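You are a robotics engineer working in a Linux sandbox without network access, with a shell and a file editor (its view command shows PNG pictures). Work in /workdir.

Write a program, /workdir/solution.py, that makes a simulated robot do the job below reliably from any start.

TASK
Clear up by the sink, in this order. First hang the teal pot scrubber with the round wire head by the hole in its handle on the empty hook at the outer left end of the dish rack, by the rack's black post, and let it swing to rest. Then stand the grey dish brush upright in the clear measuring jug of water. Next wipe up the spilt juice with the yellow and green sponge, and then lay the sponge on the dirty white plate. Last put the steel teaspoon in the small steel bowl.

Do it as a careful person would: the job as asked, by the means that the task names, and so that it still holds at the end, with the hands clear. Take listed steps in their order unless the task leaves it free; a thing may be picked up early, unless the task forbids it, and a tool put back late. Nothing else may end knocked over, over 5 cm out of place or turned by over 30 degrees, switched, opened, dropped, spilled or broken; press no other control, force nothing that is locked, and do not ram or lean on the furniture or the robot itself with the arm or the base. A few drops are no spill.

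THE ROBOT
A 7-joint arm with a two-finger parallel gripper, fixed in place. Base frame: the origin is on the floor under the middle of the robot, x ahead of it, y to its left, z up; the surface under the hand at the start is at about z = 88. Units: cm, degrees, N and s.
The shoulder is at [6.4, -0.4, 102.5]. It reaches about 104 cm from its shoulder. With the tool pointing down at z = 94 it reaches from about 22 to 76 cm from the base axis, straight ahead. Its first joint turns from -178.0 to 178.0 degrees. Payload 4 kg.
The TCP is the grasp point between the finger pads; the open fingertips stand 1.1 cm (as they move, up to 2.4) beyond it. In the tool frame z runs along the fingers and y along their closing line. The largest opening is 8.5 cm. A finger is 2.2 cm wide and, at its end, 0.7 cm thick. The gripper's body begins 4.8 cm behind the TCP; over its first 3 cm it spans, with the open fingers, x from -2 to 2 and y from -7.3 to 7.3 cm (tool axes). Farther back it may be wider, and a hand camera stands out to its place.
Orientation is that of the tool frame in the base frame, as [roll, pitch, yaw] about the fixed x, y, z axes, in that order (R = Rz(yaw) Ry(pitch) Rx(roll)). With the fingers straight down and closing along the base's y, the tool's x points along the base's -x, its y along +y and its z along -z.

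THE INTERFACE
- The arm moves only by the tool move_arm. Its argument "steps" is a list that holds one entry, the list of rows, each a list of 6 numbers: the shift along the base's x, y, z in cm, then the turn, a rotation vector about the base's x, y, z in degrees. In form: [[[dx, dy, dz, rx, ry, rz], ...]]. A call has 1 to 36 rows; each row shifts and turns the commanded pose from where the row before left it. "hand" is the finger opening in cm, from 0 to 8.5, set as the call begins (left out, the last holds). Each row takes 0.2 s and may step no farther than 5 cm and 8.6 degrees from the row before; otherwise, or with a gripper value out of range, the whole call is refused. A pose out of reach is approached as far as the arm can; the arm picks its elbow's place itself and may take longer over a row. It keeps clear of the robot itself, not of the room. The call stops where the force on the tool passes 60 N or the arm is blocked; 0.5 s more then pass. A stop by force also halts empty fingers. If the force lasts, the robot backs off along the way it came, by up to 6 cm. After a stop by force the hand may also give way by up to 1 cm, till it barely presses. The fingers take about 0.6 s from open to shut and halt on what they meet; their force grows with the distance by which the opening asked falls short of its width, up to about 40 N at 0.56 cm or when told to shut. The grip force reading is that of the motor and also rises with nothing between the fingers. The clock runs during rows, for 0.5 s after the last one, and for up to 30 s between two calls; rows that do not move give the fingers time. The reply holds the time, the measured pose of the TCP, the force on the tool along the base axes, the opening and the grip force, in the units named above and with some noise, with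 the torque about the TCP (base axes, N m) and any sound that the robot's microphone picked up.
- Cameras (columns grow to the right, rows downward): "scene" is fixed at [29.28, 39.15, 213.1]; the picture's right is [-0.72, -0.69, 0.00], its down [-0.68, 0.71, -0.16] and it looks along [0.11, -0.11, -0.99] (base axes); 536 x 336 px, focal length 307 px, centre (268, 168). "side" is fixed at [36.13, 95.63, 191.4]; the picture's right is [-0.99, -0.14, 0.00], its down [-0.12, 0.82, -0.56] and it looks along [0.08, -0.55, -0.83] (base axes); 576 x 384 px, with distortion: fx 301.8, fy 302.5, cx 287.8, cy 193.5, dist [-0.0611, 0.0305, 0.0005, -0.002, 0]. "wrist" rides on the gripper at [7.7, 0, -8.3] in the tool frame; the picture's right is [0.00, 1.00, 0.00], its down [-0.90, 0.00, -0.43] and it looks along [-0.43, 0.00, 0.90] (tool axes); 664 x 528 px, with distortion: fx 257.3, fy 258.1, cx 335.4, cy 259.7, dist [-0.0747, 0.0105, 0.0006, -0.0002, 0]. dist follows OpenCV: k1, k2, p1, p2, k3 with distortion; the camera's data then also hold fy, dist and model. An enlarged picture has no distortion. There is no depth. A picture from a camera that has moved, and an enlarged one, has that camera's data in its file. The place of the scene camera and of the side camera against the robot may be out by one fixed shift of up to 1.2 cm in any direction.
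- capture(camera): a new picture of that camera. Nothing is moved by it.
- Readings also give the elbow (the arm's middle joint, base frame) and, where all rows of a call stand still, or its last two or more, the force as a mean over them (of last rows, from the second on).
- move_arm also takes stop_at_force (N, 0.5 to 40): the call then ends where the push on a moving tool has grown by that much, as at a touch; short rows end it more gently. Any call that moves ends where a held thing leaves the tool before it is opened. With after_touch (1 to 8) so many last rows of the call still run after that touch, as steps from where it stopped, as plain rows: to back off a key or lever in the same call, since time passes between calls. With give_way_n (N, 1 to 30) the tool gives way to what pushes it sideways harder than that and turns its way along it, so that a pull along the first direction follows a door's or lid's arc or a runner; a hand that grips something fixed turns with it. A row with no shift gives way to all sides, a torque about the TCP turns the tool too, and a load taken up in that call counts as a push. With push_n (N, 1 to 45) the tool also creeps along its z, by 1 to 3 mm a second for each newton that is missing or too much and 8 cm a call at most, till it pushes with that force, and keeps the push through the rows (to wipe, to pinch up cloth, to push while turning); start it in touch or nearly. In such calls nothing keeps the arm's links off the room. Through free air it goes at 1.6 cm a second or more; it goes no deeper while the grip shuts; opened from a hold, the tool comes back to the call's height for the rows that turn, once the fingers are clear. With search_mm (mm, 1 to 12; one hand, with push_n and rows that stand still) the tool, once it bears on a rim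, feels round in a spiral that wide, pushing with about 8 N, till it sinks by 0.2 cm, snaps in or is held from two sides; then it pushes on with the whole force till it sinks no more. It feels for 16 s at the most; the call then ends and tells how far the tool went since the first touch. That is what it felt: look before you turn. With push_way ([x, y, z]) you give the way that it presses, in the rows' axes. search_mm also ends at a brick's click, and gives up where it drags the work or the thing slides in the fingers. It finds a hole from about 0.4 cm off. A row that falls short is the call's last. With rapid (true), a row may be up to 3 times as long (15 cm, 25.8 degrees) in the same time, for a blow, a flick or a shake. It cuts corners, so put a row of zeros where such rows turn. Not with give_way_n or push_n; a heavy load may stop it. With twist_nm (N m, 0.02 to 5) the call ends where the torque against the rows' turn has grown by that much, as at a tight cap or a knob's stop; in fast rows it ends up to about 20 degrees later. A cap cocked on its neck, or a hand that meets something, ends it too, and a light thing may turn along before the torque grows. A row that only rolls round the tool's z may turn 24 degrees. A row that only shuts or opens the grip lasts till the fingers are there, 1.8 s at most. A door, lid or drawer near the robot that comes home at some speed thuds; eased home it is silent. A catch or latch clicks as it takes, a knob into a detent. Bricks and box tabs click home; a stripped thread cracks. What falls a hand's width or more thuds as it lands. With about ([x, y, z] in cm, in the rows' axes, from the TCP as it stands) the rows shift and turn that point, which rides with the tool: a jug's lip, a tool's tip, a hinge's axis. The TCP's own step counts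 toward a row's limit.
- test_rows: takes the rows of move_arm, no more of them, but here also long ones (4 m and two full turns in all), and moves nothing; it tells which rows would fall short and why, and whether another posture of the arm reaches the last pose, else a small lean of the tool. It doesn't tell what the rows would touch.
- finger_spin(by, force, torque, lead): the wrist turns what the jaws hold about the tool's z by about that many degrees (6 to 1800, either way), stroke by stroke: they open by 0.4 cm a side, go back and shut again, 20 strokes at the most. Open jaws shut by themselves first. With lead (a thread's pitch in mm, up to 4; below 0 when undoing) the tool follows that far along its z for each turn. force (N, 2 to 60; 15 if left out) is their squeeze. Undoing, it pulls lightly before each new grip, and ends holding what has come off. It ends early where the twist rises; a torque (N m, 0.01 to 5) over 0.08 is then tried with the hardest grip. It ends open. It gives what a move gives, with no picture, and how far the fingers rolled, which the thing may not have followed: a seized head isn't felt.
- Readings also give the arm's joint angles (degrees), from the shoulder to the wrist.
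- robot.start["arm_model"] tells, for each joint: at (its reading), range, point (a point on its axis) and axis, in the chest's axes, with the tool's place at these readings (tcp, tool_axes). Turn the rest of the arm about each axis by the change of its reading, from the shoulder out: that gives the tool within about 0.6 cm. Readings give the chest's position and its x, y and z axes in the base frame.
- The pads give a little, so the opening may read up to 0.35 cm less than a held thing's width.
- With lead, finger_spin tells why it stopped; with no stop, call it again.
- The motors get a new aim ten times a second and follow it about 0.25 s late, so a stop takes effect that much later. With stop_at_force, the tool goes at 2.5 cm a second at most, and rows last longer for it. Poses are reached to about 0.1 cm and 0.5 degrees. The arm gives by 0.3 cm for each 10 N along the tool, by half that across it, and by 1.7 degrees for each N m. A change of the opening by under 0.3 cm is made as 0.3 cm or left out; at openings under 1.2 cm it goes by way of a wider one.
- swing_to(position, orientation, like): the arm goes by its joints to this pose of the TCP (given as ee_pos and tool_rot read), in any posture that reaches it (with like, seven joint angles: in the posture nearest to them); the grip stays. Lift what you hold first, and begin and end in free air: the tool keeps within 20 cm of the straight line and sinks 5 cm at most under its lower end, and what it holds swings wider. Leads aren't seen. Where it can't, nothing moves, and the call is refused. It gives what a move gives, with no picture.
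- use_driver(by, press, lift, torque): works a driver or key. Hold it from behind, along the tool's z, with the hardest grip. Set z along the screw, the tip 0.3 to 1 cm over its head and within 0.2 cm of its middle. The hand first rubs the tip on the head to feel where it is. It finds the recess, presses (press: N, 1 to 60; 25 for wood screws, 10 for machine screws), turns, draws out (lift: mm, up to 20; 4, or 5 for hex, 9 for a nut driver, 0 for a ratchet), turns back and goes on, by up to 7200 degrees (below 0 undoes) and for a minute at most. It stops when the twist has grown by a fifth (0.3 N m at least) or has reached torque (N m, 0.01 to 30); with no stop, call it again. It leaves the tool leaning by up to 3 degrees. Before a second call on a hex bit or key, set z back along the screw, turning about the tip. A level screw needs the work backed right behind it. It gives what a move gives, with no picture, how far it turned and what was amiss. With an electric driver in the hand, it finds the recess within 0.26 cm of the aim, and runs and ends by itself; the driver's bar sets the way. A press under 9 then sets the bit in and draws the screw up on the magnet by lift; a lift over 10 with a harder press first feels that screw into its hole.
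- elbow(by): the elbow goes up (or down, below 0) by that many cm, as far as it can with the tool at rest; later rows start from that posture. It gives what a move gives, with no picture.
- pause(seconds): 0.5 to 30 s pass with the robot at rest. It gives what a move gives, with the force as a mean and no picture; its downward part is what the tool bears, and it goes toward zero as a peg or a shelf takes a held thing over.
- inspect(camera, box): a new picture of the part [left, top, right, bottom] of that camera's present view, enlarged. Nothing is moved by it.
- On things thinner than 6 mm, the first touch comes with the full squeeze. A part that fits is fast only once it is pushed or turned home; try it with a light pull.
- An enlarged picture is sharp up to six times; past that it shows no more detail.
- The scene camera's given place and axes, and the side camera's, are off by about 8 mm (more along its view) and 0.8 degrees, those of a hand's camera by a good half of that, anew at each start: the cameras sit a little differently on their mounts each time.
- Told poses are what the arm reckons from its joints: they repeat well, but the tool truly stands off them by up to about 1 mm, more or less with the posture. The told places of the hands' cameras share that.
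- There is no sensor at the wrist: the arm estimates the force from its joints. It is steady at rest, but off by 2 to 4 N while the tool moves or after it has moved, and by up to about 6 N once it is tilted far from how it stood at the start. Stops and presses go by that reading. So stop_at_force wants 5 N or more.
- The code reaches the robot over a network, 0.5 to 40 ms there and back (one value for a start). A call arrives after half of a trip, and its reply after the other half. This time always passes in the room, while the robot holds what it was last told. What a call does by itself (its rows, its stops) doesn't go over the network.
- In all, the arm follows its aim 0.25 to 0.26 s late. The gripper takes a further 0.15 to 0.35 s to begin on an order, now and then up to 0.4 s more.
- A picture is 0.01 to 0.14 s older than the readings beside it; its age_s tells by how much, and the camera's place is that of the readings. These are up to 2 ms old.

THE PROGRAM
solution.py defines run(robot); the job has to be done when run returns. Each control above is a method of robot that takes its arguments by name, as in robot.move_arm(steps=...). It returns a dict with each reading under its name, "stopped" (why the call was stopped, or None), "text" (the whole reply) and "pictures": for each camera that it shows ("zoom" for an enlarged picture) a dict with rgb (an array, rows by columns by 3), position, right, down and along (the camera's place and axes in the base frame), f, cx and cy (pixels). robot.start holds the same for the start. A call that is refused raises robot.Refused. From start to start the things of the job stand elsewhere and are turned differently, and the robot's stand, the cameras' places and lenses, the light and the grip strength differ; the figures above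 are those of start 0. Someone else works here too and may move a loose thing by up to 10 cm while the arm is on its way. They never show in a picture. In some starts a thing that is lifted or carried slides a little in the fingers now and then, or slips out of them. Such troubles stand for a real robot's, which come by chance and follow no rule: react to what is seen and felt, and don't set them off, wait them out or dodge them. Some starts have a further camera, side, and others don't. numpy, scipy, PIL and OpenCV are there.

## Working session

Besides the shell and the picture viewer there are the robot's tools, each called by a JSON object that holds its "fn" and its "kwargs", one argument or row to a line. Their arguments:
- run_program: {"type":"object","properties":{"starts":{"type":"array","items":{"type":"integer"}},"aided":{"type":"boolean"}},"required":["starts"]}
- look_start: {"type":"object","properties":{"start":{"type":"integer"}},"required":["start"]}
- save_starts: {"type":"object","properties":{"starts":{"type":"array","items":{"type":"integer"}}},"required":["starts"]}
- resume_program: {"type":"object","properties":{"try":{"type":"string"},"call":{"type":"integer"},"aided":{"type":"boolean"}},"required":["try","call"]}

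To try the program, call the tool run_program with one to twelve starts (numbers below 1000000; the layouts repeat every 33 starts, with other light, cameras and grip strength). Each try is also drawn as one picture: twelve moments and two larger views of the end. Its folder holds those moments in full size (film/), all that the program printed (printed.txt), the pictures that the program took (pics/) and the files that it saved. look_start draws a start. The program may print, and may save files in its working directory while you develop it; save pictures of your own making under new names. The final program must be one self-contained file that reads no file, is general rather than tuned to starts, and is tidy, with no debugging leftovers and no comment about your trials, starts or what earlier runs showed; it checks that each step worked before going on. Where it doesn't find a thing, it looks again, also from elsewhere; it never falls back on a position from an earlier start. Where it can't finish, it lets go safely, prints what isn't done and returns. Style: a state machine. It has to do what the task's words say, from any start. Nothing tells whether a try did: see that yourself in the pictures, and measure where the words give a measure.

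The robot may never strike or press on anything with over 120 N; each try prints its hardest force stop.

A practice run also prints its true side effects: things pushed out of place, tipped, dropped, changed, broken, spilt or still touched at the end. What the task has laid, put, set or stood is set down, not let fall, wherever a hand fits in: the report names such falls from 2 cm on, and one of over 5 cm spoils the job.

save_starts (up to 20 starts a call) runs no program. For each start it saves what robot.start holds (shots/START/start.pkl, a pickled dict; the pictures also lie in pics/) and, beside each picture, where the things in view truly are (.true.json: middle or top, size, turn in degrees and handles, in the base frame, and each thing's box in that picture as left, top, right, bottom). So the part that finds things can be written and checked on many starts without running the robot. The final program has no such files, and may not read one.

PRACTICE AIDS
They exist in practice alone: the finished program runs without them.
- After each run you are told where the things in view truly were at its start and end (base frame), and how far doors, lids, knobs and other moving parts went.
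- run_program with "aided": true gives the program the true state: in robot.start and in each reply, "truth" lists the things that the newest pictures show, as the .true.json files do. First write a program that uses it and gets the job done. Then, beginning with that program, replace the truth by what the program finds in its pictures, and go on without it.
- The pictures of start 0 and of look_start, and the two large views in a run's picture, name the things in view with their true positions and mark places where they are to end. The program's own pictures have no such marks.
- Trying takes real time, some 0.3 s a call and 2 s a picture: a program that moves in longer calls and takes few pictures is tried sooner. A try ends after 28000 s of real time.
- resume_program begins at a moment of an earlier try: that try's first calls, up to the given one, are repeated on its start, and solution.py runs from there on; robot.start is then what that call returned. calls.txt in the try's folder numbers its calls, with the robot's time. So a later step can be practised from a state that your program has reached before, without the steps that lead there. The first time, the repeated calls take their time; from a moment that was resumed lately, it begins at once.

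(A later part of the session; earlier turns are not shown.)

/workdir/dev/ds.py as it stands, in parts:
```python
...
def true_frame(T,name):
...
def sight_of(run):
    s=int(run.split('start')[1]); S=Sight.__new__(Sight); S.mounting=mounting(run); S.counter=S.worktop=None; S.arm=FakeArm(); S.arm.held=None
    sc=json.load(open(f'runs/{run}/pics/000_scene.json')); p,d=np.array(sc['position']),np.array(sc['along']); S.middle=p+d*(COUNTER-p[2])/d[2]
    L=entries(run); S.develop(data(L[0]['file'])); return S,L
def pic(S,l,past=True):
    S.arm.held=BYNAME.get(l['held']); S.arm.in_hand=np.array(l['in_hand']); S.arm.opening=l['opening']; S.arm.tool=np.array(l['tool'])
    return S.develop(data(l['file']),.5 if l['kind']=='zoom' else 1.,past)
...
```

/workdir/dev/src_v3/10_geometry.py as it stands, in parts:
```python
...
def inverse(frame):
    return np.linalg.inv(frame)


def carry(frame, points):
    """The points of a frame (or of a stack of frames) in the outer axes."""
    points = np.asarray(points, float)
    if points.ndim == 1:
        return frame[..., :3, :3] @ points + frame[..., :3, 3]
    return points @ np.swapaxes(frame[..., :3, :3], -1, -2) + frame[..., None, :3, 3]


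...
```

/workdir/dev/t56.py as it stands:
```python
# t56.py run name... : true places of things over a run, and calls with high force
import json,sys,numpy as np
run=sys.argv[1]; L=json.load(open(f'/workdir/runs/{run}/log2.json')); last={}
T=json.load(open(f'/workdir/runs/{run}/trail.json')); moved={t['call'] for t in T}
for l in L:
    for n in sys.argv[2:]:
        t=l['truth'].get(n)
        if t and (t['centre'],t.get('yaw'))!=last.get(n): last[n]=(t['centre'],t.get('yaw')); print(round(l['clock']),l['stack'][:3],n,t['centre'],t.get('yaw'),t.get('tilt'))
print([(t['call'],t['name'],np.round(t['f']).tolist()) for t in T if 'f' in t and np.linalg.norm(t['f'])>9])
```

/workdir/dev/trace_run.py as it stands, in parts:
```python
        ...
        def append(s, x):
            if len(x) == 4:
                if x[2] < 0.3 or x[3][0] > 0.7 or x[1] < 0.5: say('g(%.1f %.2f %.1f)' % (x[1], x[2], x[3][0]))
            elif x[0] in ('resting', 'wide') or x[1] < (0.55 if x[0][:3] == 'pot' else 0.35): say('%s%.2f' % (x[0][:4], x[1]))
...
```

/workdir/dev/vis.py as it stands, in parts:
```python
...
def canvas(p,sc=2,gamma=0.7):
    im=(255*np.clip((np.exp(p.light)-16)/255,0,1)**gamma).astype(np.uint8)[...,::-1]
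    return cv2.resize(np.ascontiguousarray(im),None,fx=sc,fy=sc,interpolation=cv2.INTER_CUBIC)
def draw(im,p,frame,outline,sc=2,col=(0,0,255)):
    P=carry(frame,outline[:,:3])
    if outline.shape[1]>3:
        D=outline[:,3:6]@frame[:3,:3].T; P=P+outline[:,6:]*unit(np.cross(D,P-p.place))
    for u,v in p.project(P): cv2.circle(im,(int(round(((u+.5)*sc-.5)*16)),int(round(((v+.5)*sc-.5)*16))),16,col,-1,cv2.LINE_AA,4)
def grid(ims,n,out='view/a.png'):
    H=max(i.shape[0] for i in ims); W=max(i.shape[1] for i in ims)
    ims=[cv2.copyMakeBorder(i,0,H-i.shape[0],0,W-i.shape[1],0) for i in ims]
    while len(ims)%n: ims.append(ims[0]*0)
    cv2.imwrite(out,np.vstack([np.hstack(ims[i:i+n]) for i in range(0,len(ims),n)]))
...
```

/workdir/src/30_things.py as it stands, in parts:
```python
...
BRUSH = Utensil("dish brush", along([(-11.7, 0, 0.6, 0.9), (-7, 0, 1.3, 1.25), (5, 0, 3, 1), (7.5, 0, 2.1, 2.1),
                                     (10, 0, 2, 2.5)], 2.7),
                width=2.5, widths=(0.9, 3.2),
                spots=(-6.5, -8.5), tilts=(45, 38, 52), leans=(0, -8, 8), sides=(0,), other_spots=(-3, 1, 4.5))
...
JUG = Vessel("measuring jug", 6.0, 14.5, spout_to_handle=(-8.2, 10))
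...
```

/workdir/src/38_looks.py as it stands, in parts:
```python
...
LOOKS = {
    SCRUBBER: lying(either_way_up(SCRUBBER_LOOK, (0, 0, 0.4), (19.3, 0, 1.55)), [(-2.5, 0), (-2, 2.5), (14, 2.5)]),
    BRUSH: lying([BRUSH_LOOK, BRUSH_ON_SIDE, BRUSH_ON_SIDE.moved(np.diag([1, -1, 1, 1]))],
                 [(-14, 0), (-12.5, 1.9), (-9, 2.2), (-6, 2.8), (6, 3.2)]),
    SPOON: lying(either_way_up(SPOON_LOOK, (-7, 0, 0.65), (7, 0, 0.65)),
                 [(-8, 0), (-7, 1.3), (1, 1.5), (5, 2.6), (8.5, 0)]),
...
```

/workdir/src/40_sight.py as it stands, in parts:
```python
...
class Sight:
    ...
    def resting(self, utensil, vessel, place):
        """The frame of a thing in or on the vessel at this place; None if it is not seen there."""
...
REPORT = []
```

{"fn": "run_program", "kwargs": {
  "starts": [26,59,92,158,34,37,39,54],
  "aided": true
}}

```text
start 26: the program ran to its end; ended at 359 s after 208 calls; force stops 0; side effects: none; picture: runs/057_start26/film.png
truly, at the start (base frame, cm): pot scrubber middle [22.9, -31.5, 89.4], turned -90.0 degrees; can opener hook top [13.0, -81.0, 116.7], turned 180.0 degrees; dish brush middle [68.7, -61.5, 90.0], turned -177.0 degrees; sponge middle [48.9, -57.3, 89.6]; lunch plate middle [69.1, -31.8, 89.0], turned 147.0 degrees; teaspoon middle [42.1, -23.1, 88.7], turned 15.0 degrees; steel bowl middle [0.0, -76.6, 90.7], turned -180.0 degrees; measuring jug middle [17.9, -50.8, 95.2], turned -174.0 degrees; plastic beaker middle [34.6, -59.5, 97.7], turned 180.0 degrees; salt spoon middle [25.7, -67.1, 97.6], turned 155.0 degrees; salt jar lid middle [25.7, -67.1, 98.3], turned 180.0 degrees; rice bowl middle [3.2, -74.6, 128.1], turned -156.0 degrees; plastic beaker middle [34.6, -59.5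, 94.3], turned 180.0 degrees; patterned bowl middle [-0.9, -74.6, 127.3], turned 4.0 degrees; sugar jar lid middle [32.7, -66.7, 98.1], turned 180.0 degrees
truly, at the end (base frame, cm): pot scrubber middle [13.0, -80.7, 105.3], turned 0.0 degrees; can opener hook top [13.0, -81.0, 116.7], turned 180.0 degrees; dish brush middle [20.2, -47.6, 99.1], turned -104.0 degrees; sponge middle [69.3, -31.7, 90.2]; lunch plate middle [69.1, -31.8, 89.0], turned 147.0 degrees; teaspoon middle [-3.4, -77.7, 92.1], turned 20.0 degrees; steel bowl middle [0.0, -76.6, 90.7], turned -180.0 degrees; rice bowl middle [3.2, -74.6, 128.1], turned -156.0 degrees; patterned bowl middle [-0.9, -74.6, 127.3], turned 4.0 degrees; marbled dish middle [-6.8, -75.3, 128.6], turned 6.0 degrees; measuring jug middle [17.9, -50.8, 95.2], turned -174.0 degrees
truly, parts that move: cutlery drawer slides from 0 (shut) to 420 (open) mm: 0 at the start, 0 to 0 on the way, 0 at the end; tap spout turns from 0 (shut) to 35 (open) degrees: 0 at the start, 0 to 0 on the way, 0 at the end; tap lever turns from 0 (shut) to 48 (open) degrees: 0 at the start, 0 to 0 on the way, 0 at the end; spray bottle trigger turns from 0 (shut) to 20 (open) degrees: -0 at the start, -0 to -0 on the way, -0 at the end; kettle switch turns from 0 (shut) to 14 (open) degrees: 0 at the start, 0 to 0 on the way, 0 at the end; tea drawer slides from 0 (shut) to 420 (open) mm: 0 at the start, 0 to 0 on the way, 0 at the end; utensil drawer slides from 0 (shut) to 420 (open) mm: 0 at the start, 0 to 0 on the way, 0 at the end
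SURVEY@0 brush!1.1,-1 FIND_HOOK@12 PICK@22 HANG@38 CHECK@61 PICK@67 slid(0.8,2) SHIFT@83 slid(1.4,8) slid(0.3,8) slid(1.0,6) PICK@102 STAND@121 g(0.6 0.29 0.3) CHECK@138 rest0.28 PICK@143 WIPE@155 CHECK@164 LAY@166 CHECK@175 rest0.84 PICK@178 PUT@190 g(0.0 0.04 9.9) CHECK@201 rest0.45 PARK@205 tilt 122 clock 358 cpu 44

start 59: the program ran to its end; ended at 370 s after 216 calls; force stops 0; side effects: none; picture: runs/057_start59/film.png
truly, at the start (base frame, cm): pot scrubber middle [22.9, -31.5, 89.4], turned -90.0 degrees; can opener hook top [13.0, -81.0, 116.7], turned 180.0 degrees; dish brush middle [68.7, -61.5, 90.0], turned -177.0 degrees; sponge middle [48.9, -57.3, 89.6]; lunch plate middle [69.1, -31.8, 89.0], turned 147.0 degrees; teaspoon middle [42.1, -23.1, 88.7], turned 15.0 degrees; steel bowl middle [0.0, -76.6, 90.7], turned 180.0 degrees; measuring jug middle [17.9, -50.8, 95.2], turned -174.0 degrees; plastic beaker middle [34.6, -59.5, 97.7], turned 180.0 degrees; plastic beaker middle [34.6, -59.5, 94.3], turned 180.0 degrees
truly, at the end (base frame, cm): pot scrubber middle [13.0, -80.5, 105.4], turned -5.0 degrees; can opener hook top [13.0, -81.0, 116.7], turned 180.0 degrees; dish brush middle [18.5, -47.6, 102.7], turned 147.0 degrees; sponge middle [69.0, -32.0, 90.2]; lunch plate middle [68.9, -31.8, 89.0], turned 147.0 degrees; teaspoon middle [-3.0, -78.2, 92.0], turned 17.0 degrees; steel bowl middle [0.0, -76.5, 90.7], turned 180.0 degrees; rice bowl middle [3.1, -74.6, 128.1], turned -156.0 degrees; patterned bowl middle [-0.9, -74.6, 127.3], turned 4.0 degrees; marbled dish middle [-6.9, -75.3, 128.6], turned 6.0 degrees; measuring jug middle [17.2, -50.4, 95.2], turned 176.0 degrees; ribbed glass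 middle [-15.0, -79.4, 130.3], turned 180.0 degrees
truly, parts that move: cutlery drawer slides from 0 (shut) to 420 (open) mm: 0 at the start, 0 to 0 on the way, 0 at the end; utensil drawer slides from 0 (shut) to 420 (open) mm: 0 at the start, 0 to 0 on the way, 0 at the end; spray bottle trigger turns from 0 (shut) to 20 (open) degrees: -0 at the start, -0 to -0 on the way, -0 at the end; kettle switch turns from 0 (shut) to 14 (open) degrees: 0 at the start, 0 to 0 on the way, 0 at the end; tea drawer slides from 0 (shut) to 420 (open) mm: 0 at the start, 0 to 0 on the way, 0 at the end; kettle lid turns from 0 (shut) to 82 (open) degrees: -0 at the start, -0 to -0 on the way, -0 at the end; tap spout turns from 0 (shut) to 35 (open) degrees: 0 at the start, 0 to 0 on the way, 0 at the end; tap lever turns from 0 (shut) to 48 (open) degrees: 0 at the start, 0 to 0 on the way, 0 at the end
SURVEY@0 brush!1.2,-0 FIND_HOOK@11 PICK@21 HANG@37 CHECK@54 PICK@60 g(0.4 0.09 3.2)
pick: the fingers missed the dish brush
RECOVER@74 PICK@81 DRAG@81 PICK@91 brush? g(0.0 0.03 12.6) dish0.21 slid(1.4,38) SHIFT@112 dish0.15 wide0.15 slid(5.2,22) dish0.19 wide0.16 slid(2.2,97)
shift: the dish brush has slid in the fingers
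RECOVER@116 dish0.30 dish0.28 dish0.25 STAND@123 dish0.26 dish0.27 dish0.30 dish0.28 dish0.27 slid(0.4,6) dish0.20 slid(0.3,6) g(1.0 0.28 0.1) CHECK@146 rest0.56 PICK@150 WIPE@162 CHECK@171 LAY@173 CHECK@182 rest0.92 PICK@185 g(1.0 0.28 0.5) PUT@197 g(0.0 0.00 8.9) CHECK@208 rest0.39 PARK@212 tilt 12 clock 370 cpu 48

start 92: the program ran to its end; ended at 461 s after 280 calls; force stops 0; side effects: none; picture: runs/057_start92/film.png
truly, at the start (base frame, cm): pot scrubber middle [22.9, -31.5, 89.4], turned -90.0 degrees; can opener hook top [13.0, -81.0, 116.7], turned 180.0 degrees; dish brush middle [68.7, -61.5, 90.0], turned -177.0 degrees; sponge middle [48.9, -57.3, 89.6]; lunch plate middle [69.1, -31.8, 89.0], turned 147.0 degrees; teaspoon middle [42.1, -23.1, 88.7], turned 15.0 degrees; steel bowl middle [0.0, -76.6, 90.7], turned -180.0 degrees; patterned bowl middle [-0.9, -74.6, 127.3], turned 4.0 degrees; rice bowl middle [3.2, -74.6, 128.1], turned -156.0 degrees; marbled dish middle [-6.8, -75.3, 128.6], turned 6.0 degrees; measuring jug middle [17.9, -50.8, 95.2], turned -174.0 degrees; tap spout middle [-24.5, -74.2, 114.0], turned to 0.0 degrees (shut 0.0, open 35.0); ribbed glass middle [-15.0, -79.4, 130.3], turned -180.0 degrees
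truly, at the end (base frame, cm): pot scrubber middle [13.0, -80.7, 105.3], turned 2.0 degrees; can opener hook top [13.0, -81.0, 116.7], turned 180.0 degrees; dish brush middle [19.9, -47.6, 99.1], turned -98.0 degrees; sponge middle [69.1, -31.6, 90.2]; lunch plate middle [69.1, -31.8, 89.0], turned 147.0 degrees; teaspoon middle [-2.1, -76.5, 91.7], turned 9.0 degrees; steel bowl middle [0.0, -76.3, 90.7], turned -180.0 degrees; rice bowl middle [3.2, -74.6, 128.1], turned -156.0 degrees; patterned bowl middle [-0.9, -74.6, 127.3], turned 4.0 degrees; marbled dish middle [-6.8, -75.3, 128.6], turned 6.0 degrees; measuring jug middle [17.9, -50.8, 95.2], turned -174.0 degrees; ribbed glass middle [-15.0, -79.4, 130.3], turned -180.0 degrees
truly, parts that move: tap spout turns from 0 (shut) to 35 (open) degrees: 0 at the start, 0 to 0 on the way, 0 at the end; cutlery drawer slides from 0 (shut) to 420 (open) mm: 0 at the start, 0 to 0 on the way, 0 at the end; utensil drawer slides from 0 (shut) to 420 (open) mm: 0 at the start, 0 to 0 on the way, 0 at the end; spray bottle trigger turns from 0 (shut) to 20 (open) degrees: -0 at the start, -0 to -0 on the way, -0 at the end; kettle switch turns from 0 (shut) to 14 (open) degrees: 0 at the start, 0 to 0 on the way, 0 at the end; tea drawer slides from 0 (shut) to 420 (open) mm: 0 at the start, 0 to 0 on the way, 0 at the end; tap lever turns from 0 (shut) to 48 (open) degrees: 0 at the start, 0 to 0 on the way, 0 at the end
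SURVEY@0 brush!1.5,-1 FIND_HOOK@10 PICK@20 STOPPED@35(stopped in row 5: the held thing left the tool; the commande; [ 21. -32.  96.] [-180.   -0.  180.] q [ -59.   12.    6.  110.   -1.   58. -115.] f [ 1.  1. -0.])
pick: the pot scrubber slipped out of the fingers
RECOVER@35 PICK@39 HANG@50 STOPPED@51(the held thing left the tool; the commanded pose is now the ; [ 25. -31. 101.] [-174.  -26. -129.] q [ -41.    6.   -4.  114.   31.   59. -107.] f [-0. -1. -1.])
hang: the pot scrubber slipped out of the fingers
RECOVER@51 PICK@56 STOPPED@67(stopped in row 5: the held thing left the tool; the commande; [ 18. -34.  96.] [-180.   -0. -137.] q [-66.  13.   6. 108.  -1.  59. -65.] f [-1.  1.  1.])
pick: the pot scrubber slipped out of the fingers
RECOVER@67 PICK@71 HANG@82 CHECK@103 PICK@111 STOPPED@125(stopped in row 6: the held thing left the tool; the commande; [ 67. -61.  97.] [157. -28.  15.] q [-50.  65.  -1.  22. -14.  61.  63.] f [-1.  3. -0.])
pick: the dish brush slipped out of the fingers
RECOVER@125 PICK@130 slid(0.7,25) SHIFT@141 slid(1.3,10) slid(0.8,11) slid(0.9,12) slid(0.8,7) PICK@160 STAND@177 CHECK@196 rest0.39 PICK@200 sponge? g(0.1 0.07 8.4) WIPE@222 CHECK@230 LAY@234 g(0.3 0.08 0.2) CHECK@245 rest0.88 PICK@250 g(1.0 0.26 0.7) PUT@262 g(0.0 0.05 10.5) CHECK@272 rest0.40 PARK@276 tilt 122 clock 461 cpu 57

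start 158: the program ran to its end; ended at 355 s after 210 calls; force stops 0; side effects: none; picture: runs/057_start158/film.png
truly, at the start (base frame, cm): pot scrubber middle [22.9, -31.5, 89.4], turned -90.0 degrees; can opener hook top [13.0, -81.0, 116.7], turned 180.0 degrees; dish brush middle [68.7, -61.5, 90.0], turned -177.0 degrees; sponge middle [48.9, -57.3, 89.6]; lunch plate middle [69.1, -31.8, 89.0], turned 147.0 degrees; teaspoon middle [42.1, -23.1, 88.7], turned 15.0 degrees; steel bowl middle [0.0, -76.6, 90.7], turned -180.0 degrees; measuring jug middle [17.9, -50.8, 95.2], turned -174.0 degrees; plastic beaker middle [34.6, -59.5, 97.7], turned 180.0 degrees; plastic beaker middle [34.6, -59.5, 94.3], turned 180.0 degrees
truly, at the end (base frame, cm): pot scrubber middle [13.1, -80.7, 105.3], turned -10.0 degrees; can opener hook top [13.0, -81.0, 116.7], turned 180.0 degrees; dish brush middle [20.7, -52.9, 99.8], turned 112.0 degrees; sponge middle [69.0, -31.9, 90.2]; lunch plate middle [69.1, -31.8, 89.0], turned 147.0 degrees; teaspoon middle [-3.5, -77.6, 92.1], turned 19.0 degrees; steel bowl middle [0.0, -76.6, 90.7], turned 180.0 degrees; patterned bowl middle [-0.9, -74.6, 127.3], turned 4.0 degrees; rice bowl middle [3.2, -74.6, 128.1], turned -156.0 degrees; marbled dish middle [-6.8, -75.3, 128.6], turned 6.0 degrees; ribbed glass middle [-15.0, -79.4, 130.3], turned -180.0 degrees; measuring jug middle [17.9, -50.7, 95.2], turned -174.0 degrees
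truly, parts that move: tap spout turns from 0 (shut) to 35 (open) degrees: 0 at the start, 0 to 0 on the way, 0 at the end; cutlery drawer slides from 0 (shut) to 420 (open) mm: 0 at the start, 0 to 0 on the way, 0 at the end; utensil drawer slides from 0 (shut) to 420 (open) mm: 0 at the start, 0 to 0 on the way, 0 at the end; spray bottle trigger turns from 0 (shut) to 20 (open) degrees: -0 at the start, -0 to -0 on the way, -0 at the end; kettle switch turns from 0 (shut) to 14 (open) degrees: 0 at the start, 0 to 0 on the way, 0 at the end; tea drawer slides from 0 (shut) to 420 (open) mm: 0 at the start, 0 to 0 on the way, 0 at the end; tap lever turns from 0 (shut) to 48 (open) degrees: 0 at the start, 0 to 0 on the way, 0 at the end
SURVEY@0 FIND_HOOK@12 PICK@23 g(1.0 0.06 9.4)
pick: the pot scrubber is no longer where it was
RECOVER@35 PICK@40 HANG@51 CHECK@68 PICK@74 g(0.3 0.20 7.3) dish0.21 slid(3.3,9) SHIFT@91 dish0.28 dish0.25 dish0.27 dish0.26 dish0.23 PICK@106 slid(0.9,2) STAND@120 CHECK@139 rest0.48 PICK@144 WIPE@156 CHECK@165 LAY@167 CHECK@176 rest0.83 PICK@179 PUT@191 g(0.0 0.03 10.4) CHECK@202 rest0.44 PARK@206 tilt 59 clock 355 cpu 45

start 34: the program ran to its end; ended at 388 s after 223 calls; force stops 0; side effects: none; picture: runs/057_start34/film.png
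truly, at the start (base frame, cm): pot scrubber middle [36.5, 17.9, 89.4], turned 0.0 degrees; can opener hook top [86.0, 8.0, 116.7], turned -90.0 degrees; dish brush middle [65.8, 51.4, 90.0], turned 89.0 degrees; sponge middle [54.3, 47.6, 89.6]; lunch plate middle [34.1, 60.3, 89.0], turned 87.0 degrees; teaspoon middle [27.3, 31.0, 88.7], turned 79.0 degrees; steel bowl middle [81.5, -5.0, 90.7], turned -90.0 degrees; plastic beaker middle [64.5, 29.6, 97.7], turned -90.0 degrees; plastic beaker middle [64.5, 29.6, 94.3], turned -90.0 degrees
truly, at the end (base frame, cm): pot scrubber middle [85.7, 8.0, 105.3], turned 91.0 degrees; can opener hook top [86.0, 8.0, 116.7], turned -90.0 degrees; dish brush middle [52.2, -1.5, 99.2], turned -13.0 degrees; sponge middle [34.1, 60.7, 90.2]; lunch plate middle [34.1, 60.3, 89.0], turned 87.0 degrees; teaspoon middle [81.6, -7.0, 91.7], turned 101.0 degrees; steel bowl middle [81.4, -5.0, 90.7], turned -89.0 degrees; measuring jug middle [55.2, -1.2, 95.2], turned 77.0 degrees; patterned bowl middle [79.6, -5.9, 127.3], turned 94.0 degrees; rice bowl middle [79.6, -1.9, 128.1], turned -66.0 degrees; marbled dish middle [80.3, -11.8, 128.6], turned 96.0 degrees; tap spout middle [79.2, -29.5, 114.0], turned to 0.0 degrees (shut 0.0, open 35.0)
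truly, parts that move: tap spout turns from 0 (shut) to 35 (open) degrees: 0 at the start, 0 to 0 on the way, 0 at the end; cutlery drawer slides from 0 (shut) to 420 (open) mm: 0 at the start, 0 to 0 on the way, 0 at the end; utensil drawer slides from 0 (shut) to 420 (open) mm: 0 at the start, 0 to 0 on the way, 0 at the end; spray bottle trigger turns from 0 (shut) to 20 (open) degrees: -0 at the start, -0 to -0 on the way, -0 at the end; kettle lid turns from 0 (shut) to 82 (open) degrees: -0 at the start, -0 to -0 on the way, -0 at the end; kettle switch turns from 0 (shut) to 14 (open) degrees: 0 at the start, 0 to 0 on the way, 0 at the end; tea drawer slides from 0 (shut) to 420 (open) mm: 0 at the start, 0 to 0 on the way, 0 at the end; tap lever turns from 0 (shut) to 48 (open) degrees: 0 at the start, 0 to 0 on the way, 0 at the end
SURVEY@0 FIND_HOOK@11 PICK@21 HANG@36 CHECK@55 PICK@61 g(1.0 0.12 9.4)
pick: the dish brush is no longer where it was
RECOVER@73 PICK@78 DRAG@78 PICK@89 STOPPED@108(stopped in row 7: the held thing left the tool; the commande; [ 61.  51. 100.] [-170.  -37.   48.] q [  39.   42.    8.   67.  144.  -42. -142.] f [ 0.  0. -0.])
pick: the dish brush slipped out of the fingers
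RECOVER@108 PICK@114 slid(0.5,24) STAND@126 slid(1.2,2) slid(1.4,1) slid(0.9,3) slid(1.0,2) CHECK@150 rest0.22 PICK@154 WIPE@166 CHECK@177 LAY@180 CHECK@190 rest0.88 PICK@194 g(1.0 0.53 0.8) PUT@205 g(0.0 0.03 10.9) CHECK@216 rest0.54 PARK@220 tilt 119 clock 388 cpu 46

start 37: the program ran to its end; ended at 471 s after 271 calls; force stops 0; side effects: none; picture: runs/057_start37/film.png
truly, at the start (base frame, cm): pot scrubber middle [31.5, -7.1, 89.4], turned 0.0 degrees; can opener hook top [81.0, -17.0, 116.7], turned -90.0 degrees; dish brush middle [59.6, 40.7, 90.0], turned 107.0 degrees; sponge middle [56.5, 17.8, 89.6]; lunch plate middle [36.1, 35.1, 89.0], turned -163.0 degrees; teaspoon middle [23.3, 8.5, 88.7], turned -97.0 degrees; steel bowl middle [76.6, -30.0, 90.7], turned -90.0 degrees
truly, at the end (base frame, cm): pot scrubber middle [80.7, -17.0, 105.3], turned 87.0 degrees; can opener hook top [81.0, -17.0, 116.7], turned -90.0 degrees; dish brush middle [52.3, -10.8, 99.7], turned -103.0 degrees; sponge middle [35.7, 35.1, 90.2]; lunch plate middle [36.1, 35.1, 89.0], turned -163.0 degrees; teaspoon middle [74.2, -32.3, 92.0], turned 54.0 degrees; steel bowl middle [76.5, -30.1, 90.7], turned -91.0 degrees
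truly, parts that move: spray bottle trigger turns from 0 (shut) to 20 (open) degrees: -0 at the start, -0 to -0 on the way, -0 at the end; tap spout turns from 0 (shut) to 35 (open) degrees: 0 at the start, 0 to 0 on the way, 0 at the end; cutlery drawer slides from 0 (shut) to 420 (open) mm: 0 at the start, 0 to 0 on the way, 0 at the end; utensil drawer slides from 0 (shut) to 420 (open) mm: 0 at the start, 0 to 0 on the way, 0 at the end; kettle switch turns from 0 (shut) to 14 (open) degrees: 0 at the start, 0 to 0 on the way, 0 at the end; kettle lid turns from 0 (shut) to 82 (open) degrees: -0 at the start, -0 to -0 on the way, -0 at the end; tea drawer slides from 0 (shut) to 420 (open) mm: 0 at the start, 0 to 0 on the way, 0 at the end; tap lever turns from 0 (shut) to 48 (open) degrees: 0 at the start, 0 to 0 on the way, 0 at the end
SURVEY@0
survey: no clear way within reach
RECOVER@24 SURVEY@25
survey: no clear way within reach
RECOVER@49 SURVEY@50 FIND_HOOK@63 PICK@77 HANG@92 CHECK@111 PICK@119 g(1.0 0.05 1.4)
pick: the dish brush is no longer where it was
RECOVER@130 PICK@134 slid(1.7,2) SHIFT@145 PICK@156 STAND@168 slid(0.2,6) CHECK@193 rest0.57 PICK@196 WIPE@212 CHECK@222 LAY@224 CHECK@233 rest0.97 PICK@235 PUT@247 g(0.4 0.30 0.7) CHECK@261 rest0.43 PARK@264 tilt 59 clock 471 cpu 62

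start 39: the program ran to its end; ended at 368 s after 218 calls; force stops 0; side effects: none; picture: runs/057_start39/film.png
truly, at the start (base frame, cm): pot scrubber middle [41.5, 12.9, 89.4], turned 0.0 degrees; can opener hook top [91.0, 3.0, 116.7], turned -90.0 degrees; dish brush middle [71.2, 50.3, 90.0], turned -94.0 degrees; sponge middle [60.7, 54.1, 89.6]; lunch plate middle [40.9, 52.9, 89.0], turned 171.0 degrees; teaspoon middle [33.0, 27.0, 88.7], turned -96.0 degrees; steel bowl middle [86.5, -10.0, 90.7], turned -90.0 degrees
truly, at the end (base frame, cm): pot scrubber middle [90.7, 3.0, 105.3], turned 86.0 degrees; can opener hook top [91.0, 3.0, 116.7], turned -90.0 degrees; dish brush middle [62.4, -0.1, 99.2], turned -24.0 degrees; sponge middle [40.9, 53.2, 90.2]; lunch plate middle [40.9, 52.9, 89.0], turned 171.0 degrees; teaspoon middle [87.5, -13.6, 92.1], turned 122.0 degrees; steel bowl middle [86.5, -10.0, 90.7], turned -90.0 degrees; measuring jug middle [63.5, -2.2, 95.2], turned -158.0 degrees; patterned bowl middle [84.6, -10.9, 127.3], turned 94.0 degrees; rice bowl middle [84.6, -6.9, 128.1], turned -66.0 degrees; marbled dish middle [85.3, -16.8, 128.6], turned 96.0 degrees
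truly, parts that move: cutlery drawer slides from 0 (shut) to 420 (open) mm: 0 at the start, 0 to 0 on the way, 0 at the end; spray bottle trigger turns from 0 (shut) to 20 (open) degrees: -0 at the start, -0 to -0 on the way, -0 at the end; kettle switch turns from 0 (shut) to 14 (open) degrees: 0 at the start, 0 to 0 on the way, 0 at the end; tea drawer slides from 0 (shut) to 420 (open) mm: 0 at the start, 0 to 0 on the way, 0 at the end; kettle lid turns from 0 (shut) to 82 (open) degrees: -0 at the start, -0 to -0 on the way, -0 at the end; tap spout turns from 0 (shut) to 35 (open) degrees: 0 at the start, 0 to 0 on the way, 0 at the end; tap lever turns from 0 (shut) to 48 (open) degrees: 0 at the start, 0 to 0 on the way, 0 at the end
SURVEY@0 brush!1.2,-1 FIND_HOOK@10 PICK@20 HANG@35 CHECK@52 PICK@58 SHIFT@74 slid(0.5,8) PICK@85 STAND@102 CHECK@123 rest0.28 PICK@126 WIPE@138 CHECK@150 LAY@153 CHECK@161 rest0.86 PICK@164
pick: the teaspoon slipped out of the fingers
RECOVER@177 PICK@182 PUT@193 g(0.6 0.23 0.2) CHECK@207 rest0.41 PARK@210 tilt 119 clock 368 cpu 47

start 54: the program ran to its end; ended at 365 s after 208 calls; force stops 0; side effects: none; picture: runs/057_start54/film.png
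truly, at the start (base frame, cm): pot scrubber middle [36.5, 17.9, 89.4], turned 0.0 degrees; can opener hook top [86.0, 8.0, 116.7], turned -90.0 degrees; dish brush middle [57.4, 59.5, 90.0], turned -109.0 degrees; sponge middle [61.9, 40.4, 89.6]; lunch plate middle [34.5, 63.7, 89.0], turned -160.0 degrees; teaspoon middle [30.4, 38.2, 88.7], turned -82.0 degrees; steel bowl middle [81.5, -5.0, 90.7], turned -90.0 degrees; measuring jug middle [55.7, 13.7, 95.2], turned 39.0 degrees; plastic beaker middle [64.5, 29.6, 97.7], turned -90.0 degrees; salt spoon middle [72.1, 20.7, 97.6], turned -115.0 degrees
truly, at the end (base frame, cm): pot scrubber middle [85.7, 8.0, 105.3], turned 91.0 degrees; can opener hook top [86.0, 8.0, 116.7], turned -90.0 degrees; dish brush middle [54.2, 15.2, 99.8], turned -74.0 degrees; sponge middle [34.8, 63.9, 90.2]; lunch plate middle [34.5, 63.7, 89.0], turned -160.0 degrees; teaspoon middle [82.1, -1.0, 92.0], turned -100.0 degrees; steel bowl middle [81.4, -4.2, 90.7], turned -88.0 degrees; patterned bowl middle [79.6, -5.9, 127.3], turned 94.0 degrees; rice bowl middle [79.6, -1.9, 128.1], turned -66.0 degrees; marbled dish middle [80.3, -11.8, 128.6], turned 96.0 degrees; measuring jug middle [55.7, 13.7, 95.2], turned 39.0 degrees; ribbed glass middle [84.4, -20.0, 130.3], turned -90.0 degrees; tap spout middle [79.2, -29.5, 114.0], turned to 0.0 degrees (shut 0.0, open 35.0)
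truly, parts that move: tap spout turns from 0 (shut) to 35 (open) degrees: 0 at the start, 0 to 0 on the way, 0 at the end; cutlery drawer slides from 0 (shut) to 420 (open) mm: 0 at the start, 0 to 0 on the way, 0 at the end; utensil drawer slides from 0 (shut) to 420 (open) mm: 0 at the start, 0 to 0 on the way, 0 at the end; tea drawer slides from 0 (shut) to 420 (open) mm: 0 at the start, 0 to 0 on the way, 0 at the end; kettle switch turns from 0 (shut) to 14 (open) degrees: 0 at the start, 0 to 0 on the way, 0 at the end; kettle lid turns from 0 (shut) to 82 (open) degrees: -0 at the start, -0 to -0 on the way, -0 at the end; spray bottle trigger turns from 0 (shut) to 20 (open) degrees: -0 at the start, -0 to -0 on the way, -0 at the end
SURVEY@0 brush!1.2,-1 FIND_HOOK@11 PICK@21 HANG@37 CHECK@54 PICK@62 dish0.32 slid(0.4,9) SHIFT@77 dish0.31 slid(1.1,4) slid(1.2,6) PICK@96 slid(1.1,2) STAND@114 CHECK@133 rest0.42 PICK@140 WIPE@153 CHECK@165 LAY@167 CHECK@176 rest0.84 PICK@179 g(0.9 0.29 0.6) PUT@190 g(0.5 0.21 0.5) CHECK@202 rest0.53 PARK@204 tilt 69 clock 365 cpu 45
```

View /workdir/runs/057_start59/film.png

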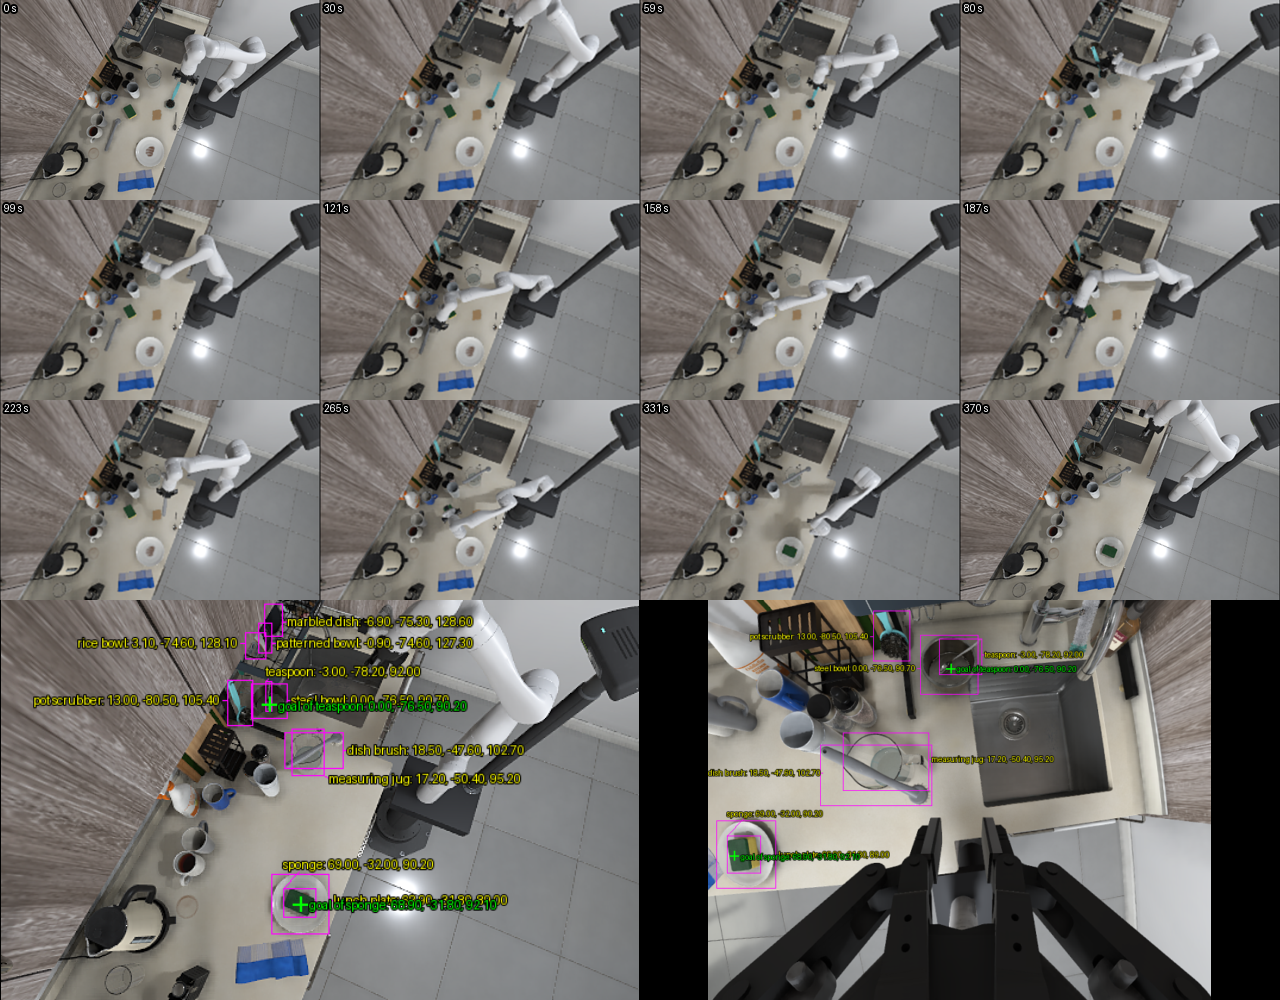

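```bash
cd /workdir/dev; cat v.py | head -30; python t56.py 057_start59 "dish brush" "measuring jug"
```

```text
# v.py scale cols run:call[-call] ...   pictures by the number of the robot call
from ds import *
ims=[]
def bycall(run):
    L=entries(run); C=[int(x.split()[0]) for x in open(f'runs/{run}/calls.txt') if x.split()[-1] in('capture','inspect')]
    for l,c in zip(L,C): l['n']=c
    return L
if __name__=='__main__':
  for a in sys.argv[3:]:
    r,c=a.split(':'); run=r if '_' in r else sorted(glob.glob(f'runs/*_start{r}'))[-1][5:]; c=[int(x) for x in c.split('-')]
    for l in bycall(run):
        if c[0]<=l['n']<=c[-1]:
            im=cv2.imread(l['file']); im=cv2.resize(im,None,fx=float(sys.argv[1]),fy=float(sys.argv[1]),interpolation=cv2.INTER_AREA)
            ims.append(label(im,f"{run[9:]}:{l['n']} {'<'.join(x for x in l['stack'][:3] if x not in('g','held'))}"))
  grid(ims,int(sys.argv[2]))
10 ['survey', 'g', 'run'] dish brush [68.7, -61.5, 90.0] -177.0 0
14 ['survey', 'g', 'run'] measuring jug [17.9, -50.8, 95.2] -174.0 0
125 ['gone', 'confirm', 'pick'] dish brush [72.7, -65.5, 90.0] -177.0 5
138 ['search', 'g', 'find'] dish brush [72.7, -65.4, 90.0] -177.0 3
171 ['search', 'g', 'find'] dish brush [72.6, -58.1, 90.0] 179.0 0
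199 ['hold', 'held', 'check_hold'] dish brush [72.6, -58.2, 97.9] 178.0 0
201 ['hold', 'held', 'check_hold'] dish brush [67.9, -45.6, 96.7] -154.0 21
204 ['hold', 'held', 'check_hold'] dish brush [58.8, -36.3, 97.5] -122.0 37
209 ['hold', 'held', 'check_hold'] dish brush [58.7, -36.2, 107.4] -121.0 37
212 ['hold', 'held', 'check_hold'] dish brush [40.7, -33.5, 114.9] -103.0 33
214 ['hold', 'held', 'check_hold'] dish brush [24.2, -41.4, 117.5] -115.0 44
217 ['hold', 'held', 'check_hold'] dish brush [37.3, -32.8, 114.8] -112.0 33
219 ['hold', 'held', 'check_hold'] dish brush [35.4, -32.2, 109.3] -126.0 30
221 ['hold', 'held', 'check_hold'] dish brush [32.7, -31.4, 104.2] -140.0 39
223 ['hold', 'held', 'check_hold'] dish brush [36.1, -34.4, 109.1] -164.0 42
226 ['hold', 'held', 'check_hold'] dish brush [40.0, -36.6, 116.0] 171.0 38
227 ['hold', 'held', 'check_hold'] dish brush [27.6, -49.1, 117.8] 139.0 43
230 ['hold', 'held', 'check_hold'] dish brush [21.5, -51.2, 121.6] 160.0 17
238 ['gone', 'stand', 'g'] dish brush [21.4, -51.4, 104.9] 159.0 17
253 ['resting', 'is_in_vessel', 'check'] dish brush [18.5, -47.6, 102.7] 147.0 12
253 ['resting', 'is_in_vessel', 'check'] measuring jug [17.2, -50.4, 95.2] 176.0 0
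[]
```

```bash
cd /workdir/dev; python v.py 0.55 4 057_start59:68-149; sed -n '60,150p' ../runs/057_start59/calls.txt | cut -c1-60 | awk '{printf "%s %s %s | ", $1,$2,$NF}'
```

```text
60 103.2 capture | 61 106.9 swing_to | 62 109.0 swing_to | 63 112.0 swing_to | 64 114.1 swing_to | 65 116.1 swing_to | 66 117.6 swing_to | 67 119.0 move_arm | 68 119.0 capture | 69 120.6 move_arm | 70 122.9 move_arm | 71 125.2 move_arm | 72 125.2 capture | 73 126.9 move_arm | 74 127.9 pause | 75 129.2 move_arm | 76 132.1 move_arm | 77 133.7 pause | 78 136.1 swing_to | 79 138.3 swing_to | 80 138.4 capture | 81 138.8 inspect | 82 141.5 swing_to | 83 141.5 capture | 84 142.3 inspect | 85 145.7 move_arm | 86 149.1 swing_to | 87 151.0 swing_to | 88 152.3 swing_to | 89 158.4 move_arm | 90 163.9 move_arm | 91 165.2 move_arm | 92 167.4 swing_to | 93 169.2 swing_to | 94 170.7 move_arm | 95 170.7 capture | 96 173.5 swing_to | 97 175.5 swing_to | 98 177.7 swing_to | 99 179.8 swing_to | 100 179.8 capture | 101 183.1 swing_to | 102 185.2 swing_to | 103 187.2 swing_to | 104 188.3 swing_to | 105 189.3 move_arm | 106 191.6 move_arm | 107 194.1 move_arm | 108 194.1 capture | 109 195.9 move_arm | 110 196.9 pause | 111 198.9 move_arm | 112 198.9 capture | 113 201.2 swing_to | 114 201.2 capture | 115 203.6 swing_to | 116 203.6 capture | 117 209.0 move_arm | 118 209.0 capture | 119 212.2 swing_to | 120 212.2 capture | 121 213.9 swing_to | 122 213.9 capture | 123 214.3 capture | 124 216.8 swing_to | 125 216.8 capture | 126 219.0 swing_to | 127 219.0 capture | 128 221.2 swing_to | 129 221.3 capture | 130 223.4 swing_to | 131 223.4 capture | 132 225.6 swing_to | 133 225.6 capture | 134 227.4 swing_to | 135 227.4 capture | 136 230.0 move_arm | 137 230.0 capture | 138 231.1 move_arm | 139 238.2 move_arm | 140 238.2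 capture | 141 240.5 move_arm | 142 241.2 move_arm | 143 242.7 move_arm | 144 243.8 move_arm | 145 244.7 move_arm | 146 246.6 move_arm | 147 249.0 swing_to | 148 250.9 swing_to | 149 252.6 swing_to | 150 252.7 capture | 
```

View /workdir/view/a.png

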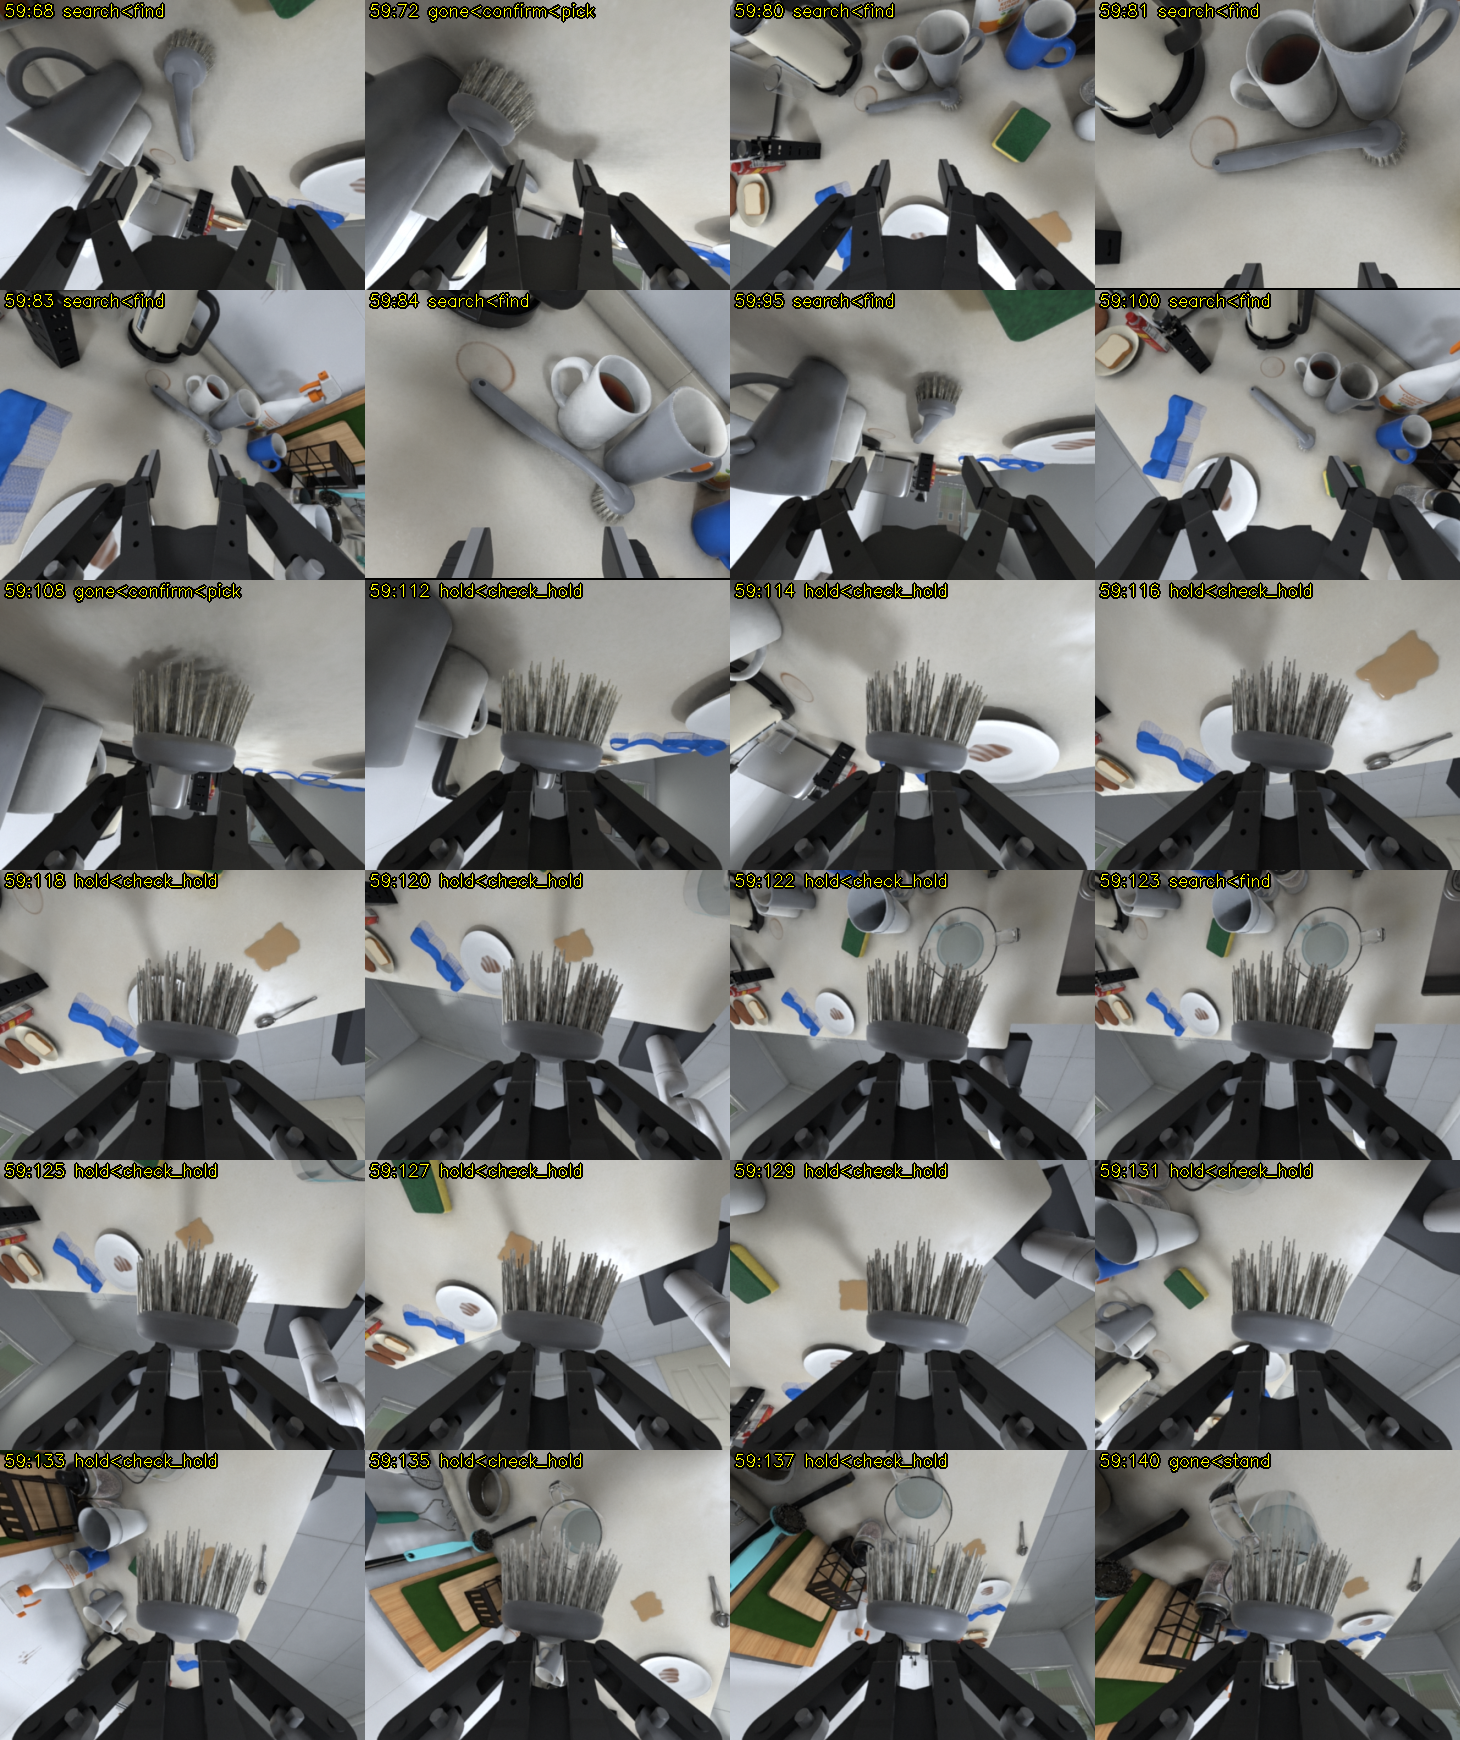

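```bash
cd /workdir/dev; export OMP_NUM_THREADS=1 OPENBLAS_NUM_THREADS=1; cat > t86.py <<'E'
from ds import *
# resting checks: where the fit puts the head, in the vessel's frame
def cases(runs,name):
    for run in runs:
        try: S,L=sight_of(run)
        except Exception: continue
        T={}
        for l in L:
            T.update(l['truth'])
            if l['stack'][0]=='resting' and name(l): yield run,S,l,dict(T)
if __name__=='__main__':
    ims=[]
    for run in sys.argv[1:]:
        S,L=sight_of(run); l=[l for l in L if l['stack'][0]=='resting'][0]
        T={}
        for k in L[:L.index(l)+1]: T.update(k['truth'])
        p=pic(S,l); S.picture=lambda past_load=True:p; S.worktop=p.worktop=None
        jug=true_frame(T,'measuring jug'); REPORT.clear()
        F=S.resting(BRUSH,JUG,jug); print(run,REPORT,None if F is None else carry(inverse(jug)@F,[(10,0,2),(-11.7,0,0.6)]),carry(inverse(jug),p.place))
        im=canvas(p,1,.8)
        if F is not None:
            for o in LOOKS[BRUSH][0].outlines: draw(im,p,F,o,1)
        ims.append(im)
    grid(ims,2)
E
python t86.py 057_start59 057_start26 057_start34 057_start39
```

```text
057_start59 [('resting', 0.49035510420799255)] [[ 1.38 -4.94  3.66]
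 [-8.3   2.19 21.78]] [-0.74  0.26 47.15]
057_start26 [('resting', 0.2809330224990845)] [[ 0.86  2.82  2.46]
 [-2.93 -7.14 21.42]] [-0.31  0.13 47.52]
057_start34 [('resting', 0.21153110265731814)] [[-0.63 -4.32  3.84]
 [ 2.06  9.62 20.31]] [-1.8  10.32 44.65]
057_start39 [('resting', 0.2949192225933075)] [[-2.1   3.84  2.48]
 [ 4.3  -7.46 19.92]] [ 9.7   4.36 44.95]
```

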